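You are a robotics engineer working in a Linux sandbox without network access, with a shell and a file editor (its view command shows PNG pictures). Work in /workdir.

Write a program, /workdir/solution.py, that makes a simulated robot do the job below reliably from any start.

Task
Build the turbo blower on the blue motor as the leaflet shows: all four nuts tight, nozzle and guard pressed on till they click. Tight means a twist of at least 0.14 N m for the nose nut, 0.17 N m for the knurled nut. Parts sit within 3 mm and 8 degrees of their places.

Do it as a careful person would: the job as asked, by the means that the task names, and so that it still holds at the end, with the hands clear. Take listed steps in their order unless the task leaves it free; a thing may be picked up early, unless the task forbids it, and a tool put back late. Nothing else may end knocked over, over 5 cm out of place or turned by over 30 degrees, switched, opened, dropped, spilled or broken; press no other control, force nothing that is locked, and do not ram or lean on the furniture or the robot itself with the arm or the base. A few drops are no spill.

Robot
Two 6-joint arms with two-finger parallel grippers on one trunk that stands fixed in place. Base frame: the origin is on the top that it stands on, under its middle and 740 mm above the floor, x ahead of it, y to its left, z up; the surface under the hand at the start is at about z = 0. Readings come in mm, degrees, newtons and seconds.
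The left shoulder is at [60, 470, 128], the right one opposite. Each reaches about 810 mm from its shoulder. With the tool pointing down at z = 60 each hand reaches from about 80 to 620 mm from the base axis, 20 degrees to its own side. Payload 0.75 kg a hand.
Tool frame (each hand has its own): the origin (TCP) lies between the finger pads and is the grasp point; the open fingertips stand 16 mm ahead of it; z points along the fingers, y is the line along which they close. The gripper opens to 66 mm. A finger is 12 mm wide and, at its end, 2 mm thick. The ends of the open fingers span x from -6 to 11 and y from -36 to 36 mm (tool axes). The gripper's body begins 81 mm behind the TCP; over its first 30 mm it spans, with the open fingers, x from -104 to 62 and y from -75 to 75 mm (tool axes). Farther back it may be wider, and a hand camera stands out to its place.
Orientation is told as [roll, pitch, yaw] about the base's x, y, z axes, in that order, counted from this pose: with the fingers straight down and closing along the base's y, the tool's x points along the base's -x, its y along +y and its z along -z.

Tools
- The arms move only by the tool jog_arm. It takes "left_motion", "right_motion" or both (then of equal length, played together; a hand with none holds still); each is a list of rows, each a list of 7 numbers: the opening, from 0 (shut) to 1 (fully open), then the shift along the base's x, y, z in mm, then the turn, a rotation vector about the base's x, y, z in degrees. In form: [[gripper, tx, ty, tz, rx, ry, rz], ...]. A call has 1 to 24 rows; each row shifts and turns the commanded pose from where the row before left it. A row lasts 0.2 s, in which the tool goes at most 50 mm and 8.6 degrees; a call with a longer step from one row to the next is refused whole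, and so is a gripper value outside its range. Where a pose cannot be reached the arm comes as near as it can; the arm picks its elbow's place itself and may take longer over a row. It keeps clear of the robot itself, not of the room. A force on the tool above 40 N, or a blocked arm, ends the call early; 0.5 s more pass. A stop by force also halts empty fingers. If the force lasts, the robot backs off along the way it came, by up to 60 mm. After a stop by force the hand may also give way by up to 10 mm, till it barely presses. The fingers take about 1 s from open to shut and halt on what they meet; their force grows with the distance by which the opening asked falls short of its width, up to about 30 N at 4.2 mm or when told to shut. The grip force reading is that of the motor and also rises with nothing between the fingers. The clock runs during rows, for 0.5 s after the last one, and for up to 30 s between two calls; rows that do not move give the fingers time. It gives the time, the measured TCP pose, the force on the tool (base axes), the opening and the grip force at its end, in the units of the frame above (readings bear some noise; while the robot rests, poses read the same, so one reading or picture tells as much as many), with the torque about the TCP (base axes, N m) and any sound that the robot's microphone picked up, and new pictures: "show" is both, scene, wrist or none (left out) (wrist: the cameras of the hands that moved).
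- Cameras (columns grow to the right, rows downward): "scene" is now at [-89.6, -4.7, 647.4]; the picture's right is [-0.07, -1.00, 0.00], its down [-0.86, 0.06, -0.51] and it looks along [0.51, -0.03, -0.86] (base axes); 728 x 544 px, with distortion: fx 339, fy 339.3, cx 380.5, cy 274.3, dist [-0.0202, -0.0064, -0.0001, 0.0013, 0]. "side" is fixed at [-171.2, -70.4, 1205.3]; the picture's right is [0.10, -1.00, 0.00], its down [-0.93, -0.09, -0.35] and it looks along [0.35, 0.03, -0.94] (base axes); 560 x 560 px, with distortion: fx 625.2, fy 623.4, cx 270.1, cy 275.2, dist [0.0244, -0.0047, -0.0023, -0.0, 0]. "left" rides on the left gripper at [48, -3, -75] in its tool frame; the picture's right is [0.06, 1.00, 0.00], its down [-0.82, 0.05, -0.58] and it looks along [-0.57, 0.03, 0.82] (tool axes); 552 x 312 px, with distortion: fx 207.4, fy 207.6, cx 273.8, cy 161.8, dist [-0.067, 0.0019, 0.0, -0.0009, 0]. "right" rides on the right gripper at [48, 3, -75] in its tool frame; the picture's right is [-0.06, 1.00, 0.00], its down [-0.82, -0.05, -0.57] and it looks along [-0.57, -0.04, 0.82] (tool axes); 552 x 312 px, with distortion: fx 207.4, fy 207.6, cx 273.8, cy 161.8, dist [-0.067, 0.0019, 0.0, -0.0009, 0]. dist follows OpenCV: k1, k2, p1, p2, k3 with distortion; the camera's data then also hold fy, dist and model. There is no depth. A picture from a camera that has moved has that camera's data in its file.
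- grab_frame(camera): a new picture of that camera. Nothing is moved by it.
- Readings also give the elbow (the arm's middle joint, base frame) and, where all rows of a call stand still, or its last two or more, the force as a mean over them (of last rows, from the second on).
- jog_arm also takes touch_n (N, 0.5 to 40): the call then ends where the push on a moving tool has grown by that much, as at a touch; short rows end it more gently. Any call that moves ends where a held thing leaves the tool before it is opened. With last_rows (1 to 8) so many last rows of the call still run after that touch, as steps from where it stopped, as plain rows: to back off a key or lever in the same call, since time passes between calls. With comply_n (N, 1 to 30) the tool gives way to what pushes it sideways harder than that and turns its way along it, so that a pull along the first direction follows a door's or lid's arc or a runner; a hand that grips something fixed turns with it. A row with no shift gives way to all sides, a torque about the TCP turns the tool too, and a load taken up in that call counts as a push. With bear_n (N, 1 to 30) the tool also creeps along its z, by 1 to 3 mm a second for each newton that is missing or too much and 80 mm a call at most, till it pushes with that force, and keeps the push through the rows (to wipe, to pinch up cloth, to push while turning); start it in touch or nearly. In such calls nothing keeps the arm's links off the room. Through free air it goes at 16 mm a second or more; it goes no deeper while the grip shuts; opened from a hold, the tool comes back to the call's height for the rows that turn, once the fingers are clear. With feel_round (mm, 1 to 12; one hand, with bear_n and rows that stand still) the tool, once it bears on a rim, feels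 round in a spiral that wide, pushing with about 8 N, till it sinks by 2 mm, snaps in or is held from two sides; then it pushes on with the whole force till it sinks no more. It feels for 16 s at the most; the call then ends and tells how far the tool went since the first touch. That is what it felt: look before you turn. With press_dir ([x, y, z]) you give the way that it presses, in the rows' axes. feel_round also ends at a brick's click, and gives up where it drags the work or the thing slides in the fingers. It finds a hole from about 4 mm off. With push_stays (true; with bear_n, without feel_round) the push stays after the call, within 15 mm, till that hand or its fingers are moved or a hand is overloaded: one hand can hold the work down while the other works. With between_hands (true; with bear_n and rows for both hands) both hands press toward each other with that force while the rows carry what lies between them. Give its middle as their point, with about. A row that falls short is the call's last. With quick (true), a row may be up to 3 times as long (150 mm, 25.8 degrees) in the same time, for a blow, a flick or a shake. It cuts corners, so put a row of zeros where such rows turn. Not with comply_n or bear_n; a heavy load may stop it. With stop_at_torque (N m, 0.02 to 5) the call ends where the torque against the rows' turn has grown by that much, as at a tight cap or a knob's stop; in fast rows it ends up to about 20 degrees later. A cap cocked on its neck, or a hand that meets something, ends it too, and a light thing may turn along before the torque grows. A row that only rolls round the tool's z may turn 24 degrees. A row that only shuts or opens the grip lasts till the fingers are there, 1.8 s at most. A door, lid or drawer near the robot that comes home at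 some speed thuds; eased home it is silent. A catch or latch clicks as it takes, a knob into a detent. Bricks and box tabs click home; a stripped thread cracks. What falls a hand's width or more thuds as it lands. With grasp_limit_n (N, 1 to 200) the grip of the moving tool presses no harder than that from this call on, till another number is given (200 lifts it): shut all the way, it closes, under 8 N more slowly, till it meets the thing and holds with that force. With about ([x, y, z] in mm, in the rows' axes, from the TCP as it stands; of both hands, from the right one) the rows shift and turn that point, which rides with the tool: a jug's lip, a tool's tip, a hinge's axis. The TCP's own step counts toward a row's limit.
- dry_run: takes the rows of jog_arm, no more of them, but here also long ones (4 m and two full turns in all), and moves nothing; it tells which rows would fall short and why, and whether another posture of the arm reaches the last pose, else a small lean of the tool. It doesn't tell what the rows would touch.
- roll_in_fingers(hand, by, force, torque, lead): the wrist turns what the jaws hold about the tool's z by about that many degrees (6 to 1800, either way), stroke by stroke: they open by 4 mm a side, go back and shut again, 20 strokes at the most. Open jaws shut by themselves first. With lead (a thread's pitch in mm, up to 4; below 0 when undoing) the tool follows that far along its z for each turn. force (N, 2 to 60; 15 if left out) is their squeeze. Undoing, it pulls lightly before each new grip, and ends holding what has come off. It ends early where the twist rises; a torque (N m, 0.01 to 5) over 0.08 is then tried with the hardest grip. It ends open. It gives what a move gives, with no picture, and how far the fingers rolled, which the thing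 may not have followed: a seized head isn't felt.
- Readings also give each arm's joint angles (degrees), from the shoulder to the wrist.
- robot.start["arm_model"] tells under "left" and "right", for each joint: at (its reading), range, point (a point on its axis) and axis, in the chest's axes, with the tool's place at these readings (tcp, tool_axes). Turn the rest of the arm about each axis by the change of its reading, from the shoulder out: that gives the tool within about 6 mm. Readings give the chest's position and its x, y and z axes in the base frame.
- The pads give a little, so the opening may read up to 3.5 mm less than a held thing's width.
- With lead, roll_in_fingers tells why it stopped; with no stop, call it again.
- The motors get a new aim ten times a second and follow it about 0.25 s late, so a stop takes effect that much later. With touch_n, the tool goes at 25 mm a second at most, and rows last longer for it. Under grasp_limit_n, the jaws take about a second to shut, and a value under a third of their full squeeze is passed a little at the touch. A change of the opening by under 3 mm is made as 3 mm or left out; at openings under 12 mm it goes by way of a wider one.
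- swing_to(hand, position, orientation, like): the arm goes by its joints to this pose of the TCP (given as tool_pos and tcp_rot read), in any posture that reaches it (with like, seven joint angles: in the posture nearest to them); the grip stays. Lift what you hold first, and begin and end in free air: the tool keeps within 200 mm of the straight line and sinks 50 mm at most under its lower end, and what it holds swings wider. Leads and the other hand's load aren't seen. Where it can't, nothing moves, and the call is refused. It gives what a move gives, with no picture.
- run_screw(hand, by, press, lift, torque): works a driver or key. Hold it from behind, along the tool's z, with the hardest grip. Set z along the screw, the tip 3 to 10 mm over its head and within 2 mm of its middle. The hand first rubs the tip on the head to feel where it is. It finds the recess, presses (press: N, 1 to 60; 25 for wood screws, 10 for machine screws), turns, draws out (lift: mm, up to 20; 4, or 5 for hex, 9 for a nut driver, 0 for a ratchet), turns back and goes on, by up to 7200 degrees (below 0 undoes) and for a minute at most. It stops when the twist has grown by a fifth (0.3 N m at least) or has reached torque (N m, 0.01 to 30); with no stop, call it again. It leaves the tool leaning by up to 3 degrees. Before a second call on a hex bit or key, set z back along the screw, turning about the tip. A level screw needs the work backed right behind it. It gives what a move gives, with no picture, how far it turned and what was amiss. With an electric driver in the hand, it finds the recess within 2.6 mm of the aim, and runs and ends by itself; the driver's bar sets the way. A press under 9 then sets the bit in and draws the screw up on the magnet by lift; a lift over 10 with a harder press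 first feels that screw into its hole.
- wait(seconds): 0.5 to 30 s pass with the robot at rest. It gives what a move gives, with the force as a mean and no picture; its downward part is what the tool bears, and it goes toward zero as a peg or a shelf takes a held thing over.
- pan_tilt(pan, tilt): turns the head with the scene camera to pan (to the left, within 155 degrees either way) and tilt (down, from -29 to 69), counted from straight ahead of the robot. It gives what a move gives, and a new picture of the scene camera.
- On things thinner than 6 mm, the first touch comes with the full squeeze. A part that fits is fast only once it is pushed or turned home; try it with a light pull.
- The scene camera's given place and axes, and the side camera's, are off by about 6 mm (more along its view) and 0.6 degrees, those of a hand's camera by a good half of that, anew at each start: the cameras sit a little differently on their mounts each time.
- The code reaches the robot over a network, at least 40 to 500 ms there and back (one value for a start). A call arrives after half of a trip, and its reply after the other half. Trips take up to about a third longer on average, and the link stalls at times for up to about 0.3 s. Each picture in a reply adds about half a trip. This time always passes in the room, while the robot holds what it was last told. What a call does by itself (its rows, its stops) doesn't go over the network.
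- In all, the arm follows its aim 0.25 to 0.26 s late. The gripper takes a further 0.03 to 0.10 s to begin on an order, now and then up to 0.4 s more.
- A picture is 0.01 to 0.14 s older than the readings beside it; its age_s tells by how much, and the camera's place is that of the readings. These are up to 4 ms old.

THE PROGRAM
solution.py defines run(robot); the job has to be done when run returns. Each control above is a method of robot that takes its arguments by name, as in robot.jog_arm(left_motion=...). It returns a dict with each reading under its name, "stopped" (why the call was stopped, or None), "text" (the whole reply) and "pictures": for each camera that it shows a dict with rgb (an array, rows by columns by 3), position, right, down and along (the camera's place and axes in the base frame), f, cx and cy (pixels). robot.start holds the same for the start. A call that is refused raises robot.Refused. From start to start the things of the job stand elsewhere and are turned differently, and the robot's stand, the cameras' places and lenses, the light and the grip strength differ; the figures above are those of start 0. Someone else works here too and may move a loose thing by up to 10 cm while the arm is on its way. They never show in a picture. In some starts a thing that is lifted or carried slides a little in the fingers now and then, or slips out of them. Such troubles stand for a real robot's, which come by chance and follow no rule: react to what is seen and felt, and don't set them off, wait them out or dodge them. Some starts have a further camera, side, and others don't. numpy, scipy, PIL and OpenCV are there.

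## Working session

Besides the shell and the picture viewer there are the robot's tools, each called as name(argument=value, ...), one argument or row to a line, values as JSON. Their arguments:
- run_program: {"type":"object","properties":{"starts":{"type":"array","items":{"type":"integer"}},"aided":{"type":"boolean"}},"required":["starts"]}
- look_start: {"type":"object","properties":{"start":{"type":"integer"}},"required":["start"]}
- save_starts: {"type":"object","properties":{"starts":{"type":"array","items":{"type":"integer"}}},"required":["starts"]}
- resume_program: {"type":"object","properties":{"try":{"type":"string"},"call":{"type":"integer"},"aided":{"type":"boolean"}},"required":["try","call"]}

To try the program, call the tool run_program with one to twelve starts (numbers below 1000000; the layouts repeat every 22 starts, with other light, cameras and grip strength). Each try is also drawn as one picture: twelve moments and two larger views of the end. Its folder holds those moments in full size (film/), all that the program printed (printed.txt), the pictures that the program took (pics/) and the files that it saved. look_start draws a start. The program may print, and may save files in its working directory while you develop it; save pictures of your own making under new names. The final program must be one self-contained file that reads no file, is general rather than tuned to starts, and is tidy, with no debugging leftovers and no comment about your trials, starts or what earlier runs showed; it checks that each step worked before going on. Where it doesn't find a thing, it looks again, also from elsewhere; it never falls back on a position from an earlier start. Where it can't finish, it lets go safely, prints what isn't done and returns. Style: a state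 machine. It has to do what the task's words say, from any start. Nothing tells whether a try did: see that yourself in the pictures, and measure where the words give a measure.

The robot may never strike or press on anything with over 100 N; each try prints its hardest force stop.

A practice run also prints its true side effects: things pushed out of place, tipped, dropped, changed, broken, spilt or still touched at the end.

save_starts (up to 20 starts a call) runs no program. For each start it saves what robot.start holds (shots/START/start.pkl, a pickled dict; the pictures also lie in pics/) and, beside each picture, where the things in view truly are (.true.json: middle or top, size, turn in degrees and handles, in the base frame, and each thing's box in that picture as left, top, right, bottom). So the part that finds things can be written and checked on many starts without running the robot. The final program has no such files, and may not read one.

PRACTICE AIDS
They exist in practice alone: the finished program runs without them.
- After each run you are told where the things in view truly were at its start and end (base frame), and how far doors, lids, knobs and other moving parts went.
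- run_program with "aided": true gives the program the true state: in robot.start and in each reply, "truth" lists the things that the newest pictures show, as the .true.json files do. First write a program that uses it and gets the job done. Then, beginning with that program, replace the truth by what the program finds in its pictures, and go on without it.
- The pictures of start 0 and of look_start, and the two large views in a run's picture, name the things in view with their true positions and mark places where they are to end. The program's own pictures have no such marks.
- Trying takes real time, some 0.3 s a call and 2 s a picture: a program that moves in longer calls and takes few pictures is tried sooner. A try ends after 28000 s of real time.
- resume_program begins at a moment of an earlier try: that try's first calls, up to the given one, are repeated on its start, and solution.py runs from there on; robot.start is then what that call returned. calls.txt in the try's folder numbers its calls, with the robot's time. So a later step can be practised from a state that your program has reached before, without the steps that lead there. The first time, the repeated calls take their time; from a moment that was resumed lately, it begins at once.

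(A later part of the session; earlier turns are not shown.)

```bash
cd /workdir && wc -l src/*.py && cat src/m_build.py
```

```text
    98 src/a_geom.py
   217 src/b_vision.py
   123 src/c_shapes.py
   119 src/d_parts.py
   272 src/e_arm.py
   168 src/f_room.py
   140 src/g_cal.py
   287 src/h_plan.py
   229 src/j_find.py
    91 src/k_look.py
   587 src/m_build.py
  2331 total
# ---------------------------------------------------------------- the job

State = enum.Enum("State", "SURVEY CALIBRATE NEXT SEARCH APPROACH SHOVE GRASP CARRY SET_DOWN SLOT INSERT TIGHTEN PRESS "
                           "RELEASE CHECK UNSEAT RECOVER GIVE_UP FINISH DONE")
PARKED = {side: pose(DOWN, (290, shoulder[1], 290)) for side, shoulder in SHOULDERS.items()}
HEAD_POSES = ((0, 59), (15, 54), (-15, 54), (0, 66))
VANE_IN = ([(11, 2.5, 8)], [(-2, 0.5, 8)])  # stretches of a vane's way, as arguments of tipped
VANE_HOME = ([(-2, 0, 7, 4), (-2, 0, 7, -4), (-2, 0, 7)], [(-1, -2, 0)], [(-1, -2, 0, 3), (-1, -2, 0, -3), (0, -2, 0)])
STROKE_END, THREAD_TURNS = 160.0, 6
PADS = np.array([1.0, 0, 14])  # the middle of a nut in the tool's frame
MOST_SETBACKS, MOST_TURNS = 8, 90  # for one step: mishaps, and turns of the state machine


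class Builder:
    """The state machine; each state is the method of its name and returns the next state."""

    def __init__(self, robot):
        self.robot = robot
        self.arms = [Arm(robot, side) for side in SHOULDERS]
        self.room = Room()
        self.head_error = np.zeros(3)
        self.state = State.SURVEY
        self.steps, self.filled, self.refuted = list(STEPS), [], []
        self.arm = self.thing = self.choice = self.hold = None
        self.width = self.gripped = self.rise = 0.0
        self.setbacks = self.turns = self.misses = 0
        self.trouble = self.lost_at = None
        self.calibrated = self.secured = False

    def run(self):
        while self.state is not State.DONE:
            self.state = self.advance()

    def advance(self):
        self.turns += 1
        if self.turns == MOST_TURNS and self.steps:
            self.trouble = "it does not get on"
            return State.GIVE_UP
        try:
            return getattr(self, self.state.name.lower())()
        except (Halted, Blocked, self.robot.Refused) as trouble:
            self.setbacks += 1
            self.trouble = str(trouble)
            if self.state is State.FINISH:
                return State.FINISH if self.setbacks < MOST_SETBACKS + 4 else State.DONE
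            if self.state is State.GIVE_UP:
                return State.FINISH
            return State.RECOVER if self.setbacks < MOST_SETBACKS and self.room.leaflet is not None else State.GIVE_UP

    # ------------------------------------------------------------ what the states share

    @property
    def step(self):
        return self.steps[0]

    def planner(self, thing):
        seats = [seat for seat in self.step.seats if not any(seat is taken for taken in self.filled)]
        return Planner(self.arms, self.room, self.step, seats, thing)

    def go(self, arm, tool, opening=None, margin=22.0, look=False):
        """Bring a hand to a pose through free air, the other one out of its way first."""
        for other in self.arms:
            if other is not arm and tool is not PARKED[arm.side]:
                self.park(other)
        if not arm.aim_known:
            arm.fix_aim()
        load = self.thing if self.hold is not None and arm is self.arm else None
        opening = arm.opening if opening is None else opening
        width = arm.width if load else min(arm.width, opening)
        solids, balls = self.room.solids(without=load), hand_balls(width)
        if load:
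            balls = np.concatenate([balls, load_balls(load.kind, self.hold)])
        path = route(arm, solids, arm.solve(tool), balls, width, margin, 18 if load and load.kind is CASING else 40)
        path = np.concatenate([[arm.goal - arm.trim] * (3 if opening < arm.opening - 9 else 1), path, path[-1:]])
        room = np.minimum(gaps(solids, arm.tool_at(path), hand_balls(opening)), base_gap(arm.side, path, opening))
        cramped = np.logical_or.accumulate(room[::-1] < min(10, room[-1] - 1))[::-1]  # the fingers open after the last tight spot
        arm.trim = np.zeros(6)
        return arm.follow(path, openings=np.where(cramped, min(opening, arm.opening), opening), look=look)

    def park(self, arm):
        if remoteness(arm.tool, PARKED[arm.side]) > 60:
            self.go(arm, PARKED[arm.side], FULL_OPENING)

    def head_view(self):
        view = View(self.robot.grab_frame(camera="scene")["pictures"]["scene"])
        view.pose = shift(*self.head_error) @ view.pose
        view.covered = view.cover([hull for arm in self.arms for hull in arm.hulls])
        return view

    def candidates(self):
        """The loose things that are the next part, or else those that may turn out to be it."""
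        kind = self.step.kind
        things = [thing for thing in self.room.loose if all(norm(thing.middle - spot) > 15 for spot in self.refuted)]
        return ([thing for thing in things if thing.kind is kind] or
                [thing for thing in things if thing.kind.paint is kind.paint is Paint.BRASS and thing.clarity < 1.2])

    def height(self):
        """How far the held part is above its seat."""
        return (self.arm.tool @ self.hold)[2, 3] - self.choice.part[2, 3]

    def check_hold(self, view):
        """See how the part sits in the fingers now; return how far it has moved there."""
        if self.arm.width < 0.5 * self.gripped:
            raise Halted("the %s has left the fingers" % self.thing.kind.name)
        before, self.hold = self.hold, inv(view.tool) @ in_hand(view, self.thing.kind, self.hold).pose
        return remoteness(self.hold, before)

    # ------------------------------------------------------------ getting to know the bench

    def survey(self):
        """With the hands out of the picture, find the motor, the leaflet and the rack."""
        for arm in self.arms:
            arm.fix_aim()
            arm.follow(spaced(arm, [arm.joints, arm.solve(PARKED[arm.side])], 40)[1:], rest=2)
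        for pan, tilt in HEAD_POSES:
            view = View(self.robot.pan_tilt(pan=pan, tilt=tilt)["pictures"]["scene"])
            plate = find_plate(view, shift(310, 0, PLATE_HEIGHT), 170)
            self.room.motor = shift(*view.on_level(view.pixels(plate.pose[:3, 3]), PLATE_HEIGHT)[0])
            if plate.share > 0.7 and furnish(self.room, view):
                take_stock(self.room, view)
                return State.CALIBRATE
        self.room.leaflet = None
        raise Blocked("the motor, the rack or the leaflet is not in sight")

    def calibrate(self):
        """Look at the plate from many postures, which tells each arm's errors and shows what lies round the motor."""
        calibration, pictures = Calibration(self.arms, self.room), []
        for arm in self.arms:
            arm.offsets, arm.mount, views = np.zeros(6), arm.nominal_mount, []
            for tool in calibration.viewpoints(arm, 11):
                views.append(self.go(arm, tool, margin=40, look=True))
                pictures.append((arm, arm.reply))
                calibration.add_plate(arm, views[-1])
            calibration.add_fingers(arm, views)
            if calibration.count(arm) < 6:
                raise Blocked("the %s camera does not make out the motor" % arm.side)
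        self.park(self.arms[-1])
        view = self.head_view()
        self.head_error = (self.room.motor - find_plate(view, self.room.motor, 24, (-10, 0, 10)).pose)[:3, 3]
        view.pose = shift(*self.head_error) @ view.pose
        furnish(self.room, view)
        self.room.loose = []
        for view in [view] + [arm.view(reply) for arm, reply in pictures]:
            take_stock(self.room, view)
        self.calibrated = True
        return State.NEXT

    def next(self):
        if not self.steps:
            return State.FINISH
        take_stock(self.room, self.head_view())
        things = self.candidates()
        if not things:
            return State.SEARCH
        self.thing = min(things, key=lambda thing: self.planner(thing).take().cost + 2 * (thing.clarity < 0.25))
        return State.APPROACH

    def search(self):
        """Look for the next part from the head, then with the hands' cameras, first where the head cannot see."""
        for arm in self.arms:
            self.park(arm)
        view = self.head_view()
        take_stock(self.room, view)
        places = grid_of(600, 20) + (0, 0, 10)
        places = places[(places[:, 0] > -60) & (distances(self.room.solids(), places).min(1) > 4)]
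        worths = np.where(sight_gaps(self.room.solids(), places, view.pose[:3, 3]) < 8, 30.0, 1.0)
        if self.lost_at is not None:
            worths *= 1 + 30 * np.exp(-(norm((places - self.lost_at)[:, :2]) / 130) ** 2)
        for _ in range(14):
            if self.candidates():
                return State.NEXT
            spot = lookout(self.arms, self.room, places, worths, (150, 250))
            view = self.go(spot.arm, spot.tool, FULL_OPENING, look=True)
            take_stock(self.room, view)
            if self.lost_at is not None:
                take_stock(self.room, view, PLATE_HEIGHT)
            clear = sight_gaps(self.room.solids(), places, view.pose[:3, 3]) > 5
            worths[clear & view.shows(view.pixels(places)) & (np.abs(view.scale(places) - 2.6) < 2)] *= 0.03
        self.refuted = []
        self.room.loose = [thing for thing in self.room.loose if thing.kind.paint not in GREYS]  # one may be mistaken for it
        self.setbacks += 2
        raise Blocked("the %s is not to be found" % self.step.kind.name)

    # ------------------------------------------------------------ taking a part

    def inspect(self, view):
        """Tell from a close picture what the chosen thing is and just how it lies."""
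        thing = self.thing
        paint = take_stock(self.room, view, thing.level)
        if not view.shows(view.pixels(thing.middle)):
            return False
        kind, fit = examine(view, paint, thing, view.covered if thing.level else view.cover(self.room.screens()))
        if fit.share < 0.42 or fit.seen < 0.45:
            return False
        thing.kind, thing.pose, thing.clarity = kind, fit.pose, max(view.scale(thing.middle), 1.2)
        self.room.loose = [other for other in self.room.loose if other is not thing and not clash(thing, other)] + [thing]
        return True

    def approach(self):
        """Bring a hand before the part and look at it; plan anew if it lies otherwise than was thought."""
        thing = self.thing
        choice = self.planner(thing).take()
        seen = False
        if choice.arm:
            self.arm = choice.arm
            thing.failed_grips.append(choice.tool)  # till the hand has got there
            seen = self.inspect(self.go(choice.arm, choice.tool @ shift(z=-BACK_OFF), opening_for(choice.width), look=True))
            thing.failed_grips.pop()
        if not seen and thing in self.room.loose:
            points = np.concatenate(thing.hulls)
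            spot = lookout([choice.arm] if choice.arm else self.arms, self.room, points, np.ones(len(points)),
                           np.array([100, 150]) + 1.5 * thing.kind.radius, thing)
            seen = self.inspect(self.go(spot.arm, spot.tool, FULL_OPENING, look=True))
            if not seen and thing in self.room.loose:
                self.room.loose.remove(thing)
                self.refuted.append(thing.middle)
        if not seen or thing.kind is not self.step.kind:
            return State.NEXT
        self.choice = self.planner(thing).take()
        if not self.choice.arm or len(thing.failed_grips) > 2:
            return State.SHOVE
        if choice.arm is not self.choice.arm or remoteness(self.choice.tool, choice.tool) > 16:
            return State.APPROACH
        outside = self.choice.tool @ shift(z=-BACK_OFF)
        if remoteness(outside, self.arm.aimed) > 16 or self.arm.opening != opening_for(self.choice.width):
            self.go(self.arm, outside, opening_for(self.choice.width))
        return State.GRASP

    def shove(self):
        """Push a part that cannot be gripped where it lies to a better place."""
        thing = self.thing
        thing.moves, thing.failed_grips = thing.moves + 1, []
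        choice = self.planner(thing).shove()
        if not choice.arm:
            raise Blocked("the %s cannot be gripped where it lies" % thing.kind.name)
        arm, before = choice.arm, thing.middle
        self.arm, move = arm, carry(choice.part, thing.kind.middle) - before
        if self.inspect(self.go(arm, choice.tool @ shift(z=-BACK_OFF), 0, look=True)):
            if norm(thing.middle - before) > 10:
                return State.APPROACH
            choice.tool = shift(*thing.middle - before) @ choice.tool
        arm.slide(choice.tool, 6)
        arm.settle(choice.tool, FINGERTIPS, 2.5, 1.5, tries=3)
        arm.slide(shift(*move + 5 * unit(move)) @ choice.tool, 4)
        thing.pose, thing.clarity = shift(*move) @ thing.pose, 0.2
        arm.slide(shift(*-4 * unit(move)) @ arm.aimed @ shift(z=-BACK_OFF), 8)
        return State.APPROACH

    def grasp(self):
        arm, choice, thing, kind = self.arm, self.choice, self.thing, self.thing.kind
        thing.failed_grips.append(choice.tool)
        near = shift(z=-(kind.height - kind.tips + 6))
        view = arm.slide(choice.tool @ near, look=True, rest=2)
        fit = sharpen(view, kind, choice.part, 2, view.covered if thing.level else view.cover(self.room.screens()))
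        if fit.seen > 0.45 and fit.share < 0.25:
            raise Halted("the %s is no longer there" % kind.name)
        if fit.seen > 0.6 and fit.share > 0.5:
            middle = carry(choice.part, kind.middle)
            moved = shift(*(carry(fit.pose, kind.middle) - middle) * (1, 1, 0))
            turned = pose(rz(turn_vector(fit.pose @ inv(choice.part))[2]), middle) @ shift(*-middle)
            choice.tool, choice.part = moved @ choice.tool, moved @ turned @ choice.part
        arm.settle(choice.tool @ near, FINGERTIPS, 1.8, 4)
        if thing.flat:  # the fingertips have to touch the ground
            for depth in (4, 7, 10):
                arm.slide(shift(z=-depth) @ choice.tool, 4)
                if (arm.tool - arm.aimed)[2, 3] > 2.5:
                    break
        else:
            arm.slide(choice.tool, 6)
            arm.settle(choice.tool, FINGERTIPS, 1.5, 2.0, tries=3)
        arm.grip(0, kind.squeeze)
        if not -6.5 < arm.width - choice.width < 3:
            raise Halted("the fingers have not closed on the %s" % kind.name)
        self.hold, self.width, self.gripped = inv(arm.tool) @ choice.part, choice.width, arm.width
        self.hold[1, 3] -= carry(self.hold, (kind.tips + 2) * UP)[1]
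        lifted = shift(z=5) @ arm.aimed
        arm.slide(lifted, 3, rest=0)
        view = arm.slide(lifted @ shift(z=5 - BACK_OFF), 8, look=True)
        if remoteness(self.hold, squared(kind, self.hold)) > 4:
< truncated lines 293-302 >
... Blocked("there is no place for the %s" % self.thing.kind.name)
        self.choice = choice
        outside = shift(z=18) @ choice.part if choice.seat is None else choice.part @ self.step.lead_in
        if self.check_hold(self.go(self.arm, shift(z=7) @ outside @ inv(self.hold), look=True)) > 6:
            return State.CARRY
        choice.tool = choice.part @ inv(self.hold)
        return State.SET_DOWN if choice.seat is None else State.SLOT if self.thing.kind is VANE else State.INSERT

    def set_down(self):
        arm, choice = self.arm, self.choice
        foot = self.hold[:3, 3]
        arm.slide(shift(z=4) @ choice.tool, 8)
        arm.settle(shift(z=4) @ choice.tool, foot, 2.0, 1.0)
        arm.slide(shift(z=-2) @ choice.tool, 2)
        arm.grip(opening_for(self.width))
        self.thing.pose = shift(*(carry(arm.tool, foot) - choice.part[:3, 3]) * (1, 1, 0)) @ choice.part
        self.thing.moves += 1
        self.hold = None
        arm.slide(arm.aimed @ shift(z=-BACK_OFF), 8)
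        return State.APPROACH

    # ------------------------------------------------------------ fitting it

    def slot(self):
        """Dip a vane's thin end into its slot, slide it to the slot's end, and swing the thick end till it drops in."""
        arm, seat = self.arm, self.choice.part
        self.misses += 1
        for _ in range(3):
            lead_in = seat @ self.step.lead_in @ inv(self.hold)
            arm.slide(lead_in, 5)
            arm.settle(lead_in, carry(self.hold, (-15, 0, 0)), 0.9, 2.5)
            self.guide(seat, VANE_IN)
            drift = carry(inv(self.choice.part) @ arm.tool @ self.hold, (-15, 0, 0))[1]
            self.guide(seat, VANE_HOME)
            if self.height() < 3.2:
                arm.grip(0, LOOSE)
                with contextlib.suppress(Halted):
                    self.guide(seat, [[(0, -5, 0)]])
                return self.leave()
            self.stand_vane()
            seat = seat @ shift(y=-np.clip(0.8 * drift, -2, 2))
        raise Halted("the vane does not go into its slot")

    def guide(self, seat, way):
        for stretch in way:
            self.arm.slide([seat @ tipped(*stop) @ inv(self.hold) for stop in stretch], 2.5)

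    def stand_vane(self):
        """A vane that was pressed may have turned in the fingers; let it stand on the plate beside its slot and take it anew."""
        arm, seat = self.arm, self.choice.part
        self.guide(seat, [[(2, 13, 0), (2, 13, 0, 0, 8)]])
        standing = seat @ tipped(2, SLOT_DEPTH, 0, 0, 8) @ inv(self.hold)
        arm.slide(standing, 2.5)
        arm.grip(self.width + 6)
        arm.settle(standing, FINGERTIPS, 2.5, 1.5, tries=3)
        arm.grip(0, FIRM)
        place = untwist(inv(seat) @ arm.tool @ self.hold) * (1, 1, 0, 0, 0, 1) + (0, 0, SLOT_DEPTH, 0, 0, 0)
        holds = [inv(arm.tool) @ seat @ twist(place) @ shift(back) for back in (0, -2, -4, 2)]
        view = arm.slide(seat @ tipped(2, 15, 0, 0, 8) @ inv(holds[0]), 3, look=True)
        self.hold = max(holds, key=lambda hold: in_hand(view, VANE, hold).share)
        self.check_hold(view)

    def insert(self):
        """Lower a part onto the shaft, a stud or the inlet as far as it goes by itself."""
        arm, step, choice = self.arm, self.step, self.choice
        lead_in = choice.part @ step.lead_in @ inv(self.hold)
        self.misses += 1
        arm.slide(lead_in, 5)
        arm.settle(lead_in, self.hold[:3, 3], 0.7, 3.5)
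        self.lower(max(step.entry - 10, step.stays - 5), 2, max(step.entry - 4, (step.entry + step.stays) / 2))
        if choice.seat[2, 3] < 0:
            above_step = shift(z=SHAFT_STEP - choice.seat[2, 3] + 6) @ choice.tool
            arm.slide(above_step, 6)
            arm.settle(above_step, self.hold[:3, 3], 1.0, 5)
        if step.entry - step.stays > 7:
            self.lower(step.stays - 4, 5, step.stays + 2.8)
        if not step.kind.round and abs(turn_vector(inv(choice.part) @ arm.tool @ self.hold)[2]) > 5:
            raise Halted("the %s is beside the studs" % step.kind.name)
        return self.leave()

    def lower(self, aim, pace, enough):
        """Lower the part toward a height over its seat; if it stays higher than enough, feel for the way in."""
        arm = self.arm
        self.check_hold(arm.slide(shift(z=aim) @ self.choice.tool, pace, look=True))
        if self.height() > enough:
            self.check_hold(arm.send([arm.row()] * 3, look=True, bear_n=4, feel_round=3, press_dir=[0, 0, -1]))
            if self.height() > enough:
                raise Halted("the %s does not go in" % self.thing.kind.name)
            self.choice.tool = shift(z=-self.height()) @ arm.tool

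    def leave(self):
        """From here on the part counts as being on the motor."""
        step = self.step
        self.rise = np.clip(self.height(), 0, step.stays + 2 * bool(step.pressing))
        self.secured = not (step.needed or step.pressing)
        self.thing.pose, self.hold = self.choice.part, None
        self.room.loose.remove(self.thing)
        self.room.built.append(self.thing)
        return State.TIGHTEN if step.needed else State.RELEASE

    def round_nut(self):
        """The pose, at the wrist's present turn, in which the fingers are on either side of the nut."""
        tool = pose(self.choice.tool[:3, :3])
        tool = tool @ pose(rz(bearing_of((inv(tool) @ self.arm.tool)[:, 0])))
        return shift(*carry(self.choice.part, (self.rise + self.step.kind.tips) * UP) - carry(tool, PADS)) @ tool

    def regrip(self, roll):
        """Let go of the nut, wind the wrist back to this angle and take the nut again."""
        arm, kind = self.arm, self.step.kind
        arm.grip(kind.width + 9)
        if arm.rolled > roll + 1:
            arm.settle(self.round_nut(), PADS, 3, 5, tries=2)
            arm.roll(roll - arm.rolled)
        arm.settle(self.round_nut(), PADS, 1.6, 2.2, tries=4)
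        arm.relax()
        arm.grip(0, FIRM)
        if arm.width < 0.6 * kind.width:
            raise Halted("the %s is not on its thread" % kind.name)

    def wrench(self):
        """Turn on by short steps till the fingers slip on the nut and wander off; return the most twist that was felt."""
        arm, twists = self.arm, []
        start = carry(arm.tool, PADS)
        while len(twists) < 4 and norm(carry(arm.tool, PADS) - start) < 2.5:
            arm.roll(12, 7)
            twists.append(arm.twist)
        return max(twists)

    def tighten(self):
        """Run a nut down by long strokes of the wrist, then wrench it with two grips, or more if they barely show it tight."""
        arm, step = self.arm, self.step
        seated, proof = False, 0.0
        for _ in range(24):
            self.regrip(STROKE_END - 60 if seated else -STROKE_END)
            before = arm.rolled
            if seated:
                felt = self.wrench()
                seated, proof = felt > 0.125, proof + np.clip((felt - step.needed - 0.02) / 0.09, 0, 1)
            else:
                try:
                    arm.roll(STROKE_END - before, 14, stop_at_torque=0.1)
                except Halted as stop:
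                    seated = "torque" in str(stop)
            self.rise = max(self.rise - step.stays / THREAD_TURNS * (arm.rolled - before) / 360, 0)
            if proof > 1.7:
                self.secured, self.rise = True, 0.0
                return State.RELEASE
        raise Halted("the %s does not get tight" % step.kind.name)

    def press(self):
        """Push a part home with the fingers' ends, harder and harder, till it clicks or is down."""
        step = self.step
        opening, height = step.pressing
        choice, tip = presser(self.arms, self.room.solids(self.thing), carry(self.choice.part, height * UP), opening)
        arm = self.arm = choice.arm
        self.go(arm, shift(z=max(step.entry + 12 - height, self.rise + 16)) @ choice.tool, opening, margin=12)
        touching, aside = False, np.zeros(2)
        for force in (8, 13, 18, 24, 30, 38, 46, 55):
            if not touching:
                arm.slide(shift(z=self.rise + 9) @ choice.tool, 6)
                arm.settle(shift(z=self.rise + 9) @ choice.tool, tip, 0.9, 4)
                arm.slide(shift(z=self.rise - 4) @ choice.tool, 3)
            *astray, self.rise = carry(arm.tool - choice.tool, tip)
            aside = np.clip(aside - np.multiply(astray, norm(astray) > 1), -6, 6)  # straightens a part that is cocked
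            try:
                arm.push(shift(*aside, self.rise) @ choice.tool, tip, force)
                self.rise, touching = carry(arm.tool - choice.tool, tip)[2], True
            except Halted:
                arm.fix_aim()
                touching = False
            self.secured = self.clicked() if step.clicks else force > 20 and (step.kind is VANE or self.rise < force / 30 - 0.2)
            if self.secured:
                self.rise = 0.0
                return State.RELEASE
        raise Halted("the %s does not go home" % step.kind.name)

    def clicked(self):
        return any(arm.snapped for arm in self.arms)

    def release(self):
        """Let go, and draw the hand up till it is clear of the part."""
        arm, step = self.arm, self.step
        if arm.opening == 0:
            arm.grip(min(self.width + 8, FULL_OPENING), FIRM)
        top = self.choice.part[2, 3] + max(step.kind.height + self.rise, step.entry) + 14
        arm.slide(shift(z=max(top - carry(arm.aimed, FINGERTIPS)[2], 10)) @ arm.aimed, 8, rest=0)
        self.secured |= step.clicks and self.clicked()
        return State.CHECK

    def views_of_seat(self, seat):
        """Pictures of the part on the motor, from where the hand is and from elsewhere; of a vane only from its side."""
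        kind = self.step.kind
        if kind is not VANE:
            yield self.arm.look()
        points = np.maximum(carry(seat, kind.points), (-np.inf, -np.inf, PLATE_HEIGHT + 4))
        for arm in sorted(self.arms, key=lambda arm: arm is not self.arm):
            with contextlib.suppress(Blocked):
                spot = lookout([arm], self.room, points, np.ones(len(points)), np.array([100, 150]) + kind.radius, self.thing,
                               seat[:3, 1] * (kind is VANE))
                yield self.go(arm, spot.tool, FULL_OPENING, look=True)

    def check(self):
        """See that the part sits where it belongs; then fasten it, or go on to the next."""
        step, thing = self.step, self.thing
        seat = shift(z=self.rise * (step.kind is not VANE)) @ self.choice.part
        fits = (on_motor(view, step.kind, seat) for view in self.views_of_seat(seat))
        least = 0.4 if self.lost_at is None or step.kind.paint not in GREYS else 0.68  # a grey part may be mistaken
        fit = next((fit for fit in fits if fit.share > least and fit.seen > 0.5), None)
        if not fit:
            self.room.built.remove(thing)
            self.lost_at, self.thing = thing.middle, None
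            raise Halted("the %s is not in its seat" % step.kind.name)
        if step.kind is VANE:
            pressed, tilt = self.secured, abs(turn_vector(inv(seat) @ fit.pose)[1])
            self.rise = max((carry(fit.pose, VANE.middle) - thing.middle)[2] + 1, 0)
            self.secured = self.rise < 3.5 and tilt < 4.5
            if not self.secured and (pressed or tilt > 11 or self.rise > 5.5):
                return State.UNSEAT
        if not self.secured and step.pressing:
            return State.PRESS
        if not self.secured:
            self.go(self.arm, shift(z=step.kind.height + 20) @ self.choice.tool, step.kind.width + 9)
            self.arm.slide(shift(z=self.rise + 3) @ self.choice.tool, 6)
            return State.TIGHTEN
        self.filled.append(self.choice.seat)
        self.steps.pop(0)
        self.setbacks = self.turns = 0
        self.refuted, self.lost_at, self.thing = [], None, None
        for arm in self.arms:
            arm.snapped = False
        return State.NEXT

    # ------------------------------------------------------------ mishaps, and the end

    def unseat(self):
        """Take a vane that is wedged in its slot out again."""
        arm, choice = self.choice.arm, self.choice
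        self.arm, tool = arm, shift(z=self.rise - 1) @ choice.tool
        self.go(arm, shift(z=28) @ tool, opening_for(self.width), margin=12)
        for height in (17, 0):
            arm.slide(shift(z=height) @ tool, 6)
            arm.settle(shift(z=height) @ tool, FINGERTIPS, 1.8, 2 + height / 8, tries=3)
        arm.grip(0, FIRM)
        self.room.built.remove(self.thing)
        self.room.loose.append(self.thing)
        self.hold = inv(choice.tool) @ choice.part
        self.stand_vane()
        return State.SLOT

    def recover(self):
        """Draw back from whatever went wrong, with the part if it is still in the fingers."""
        if not self.calibrated:
            return State.CALIBRATE
        arm = self.arm
        if arm is None or self.thing is None:
            return State.NEXT
        arm.fix_aim()
        if self.hold is not None:
            arm.grip(0, self.step.kind.squeeze)
            if arm.width < 0.5 * self.gripped:
                self.lost_at = (arm.tool @ self.hold)[:3, 3]
                if self.choice.seat is not None and norm((self.lost_at - self.choice.part[:3, 3])[:2]) < 15:
                    self.leave()  # it may have dropped into its seat
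                else:
                    self.room.loose.remove(self.thing)
                self.hold = None
        if self.thing in self.room.built:
            return State.RELEASE
        if self.hold is None and arm.opening == 0:
            arm.grip(opening_for(self.thing.kind.width))
        tips = carry(arm.tool, FINGERTIPS)
        if norm((tips - self.room.motor[:3, 3])[:2]) < PLATE_RADIUS and tips[2] > PLATE_HEIGHT:
            clear = self.room.motor[2, 3] + self.step.seats[0][2, 3] + self.step.entry + self.step.kind.height + 12
            arm.slide(shift(z=max(clear - tips[2], 5)) @ arm.aimed, 5)
        elif tips[2] < 60:
            arm.slide(arm.aimed @ shift(z=-40), 6)
        return State.NEXT if self.hold is None else State.CARRY

    def give_up(self):
        """Put down what is held, and say what is left to do."""
        left = collections.Counter(step.kind.name for step in self.steps)
        print("Not finished (%s). Not fitted: %s." % (self.trouble, ", ".join("%d %s" % (n, name) for name, n in left.items())))
        self.steps, step = [], self.step
        if self.hold is not None:
            self.choice = Planner(self.arms, self.room, step, step.seats, self.thing).onto_bench(self.arm, self.hold, self.width)
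            if self.choice.arm:
                self.go(self.arm, shift(z=25) @ self.choice.tool)
                self.set_down()
        return State.FINISH

    def finish(self):
        if self.room.leaflet is not None:
            for arm in self.arms:
                self.park(arm)
        return State.DONE


def run(robot):
    Builder(robot).run()
```

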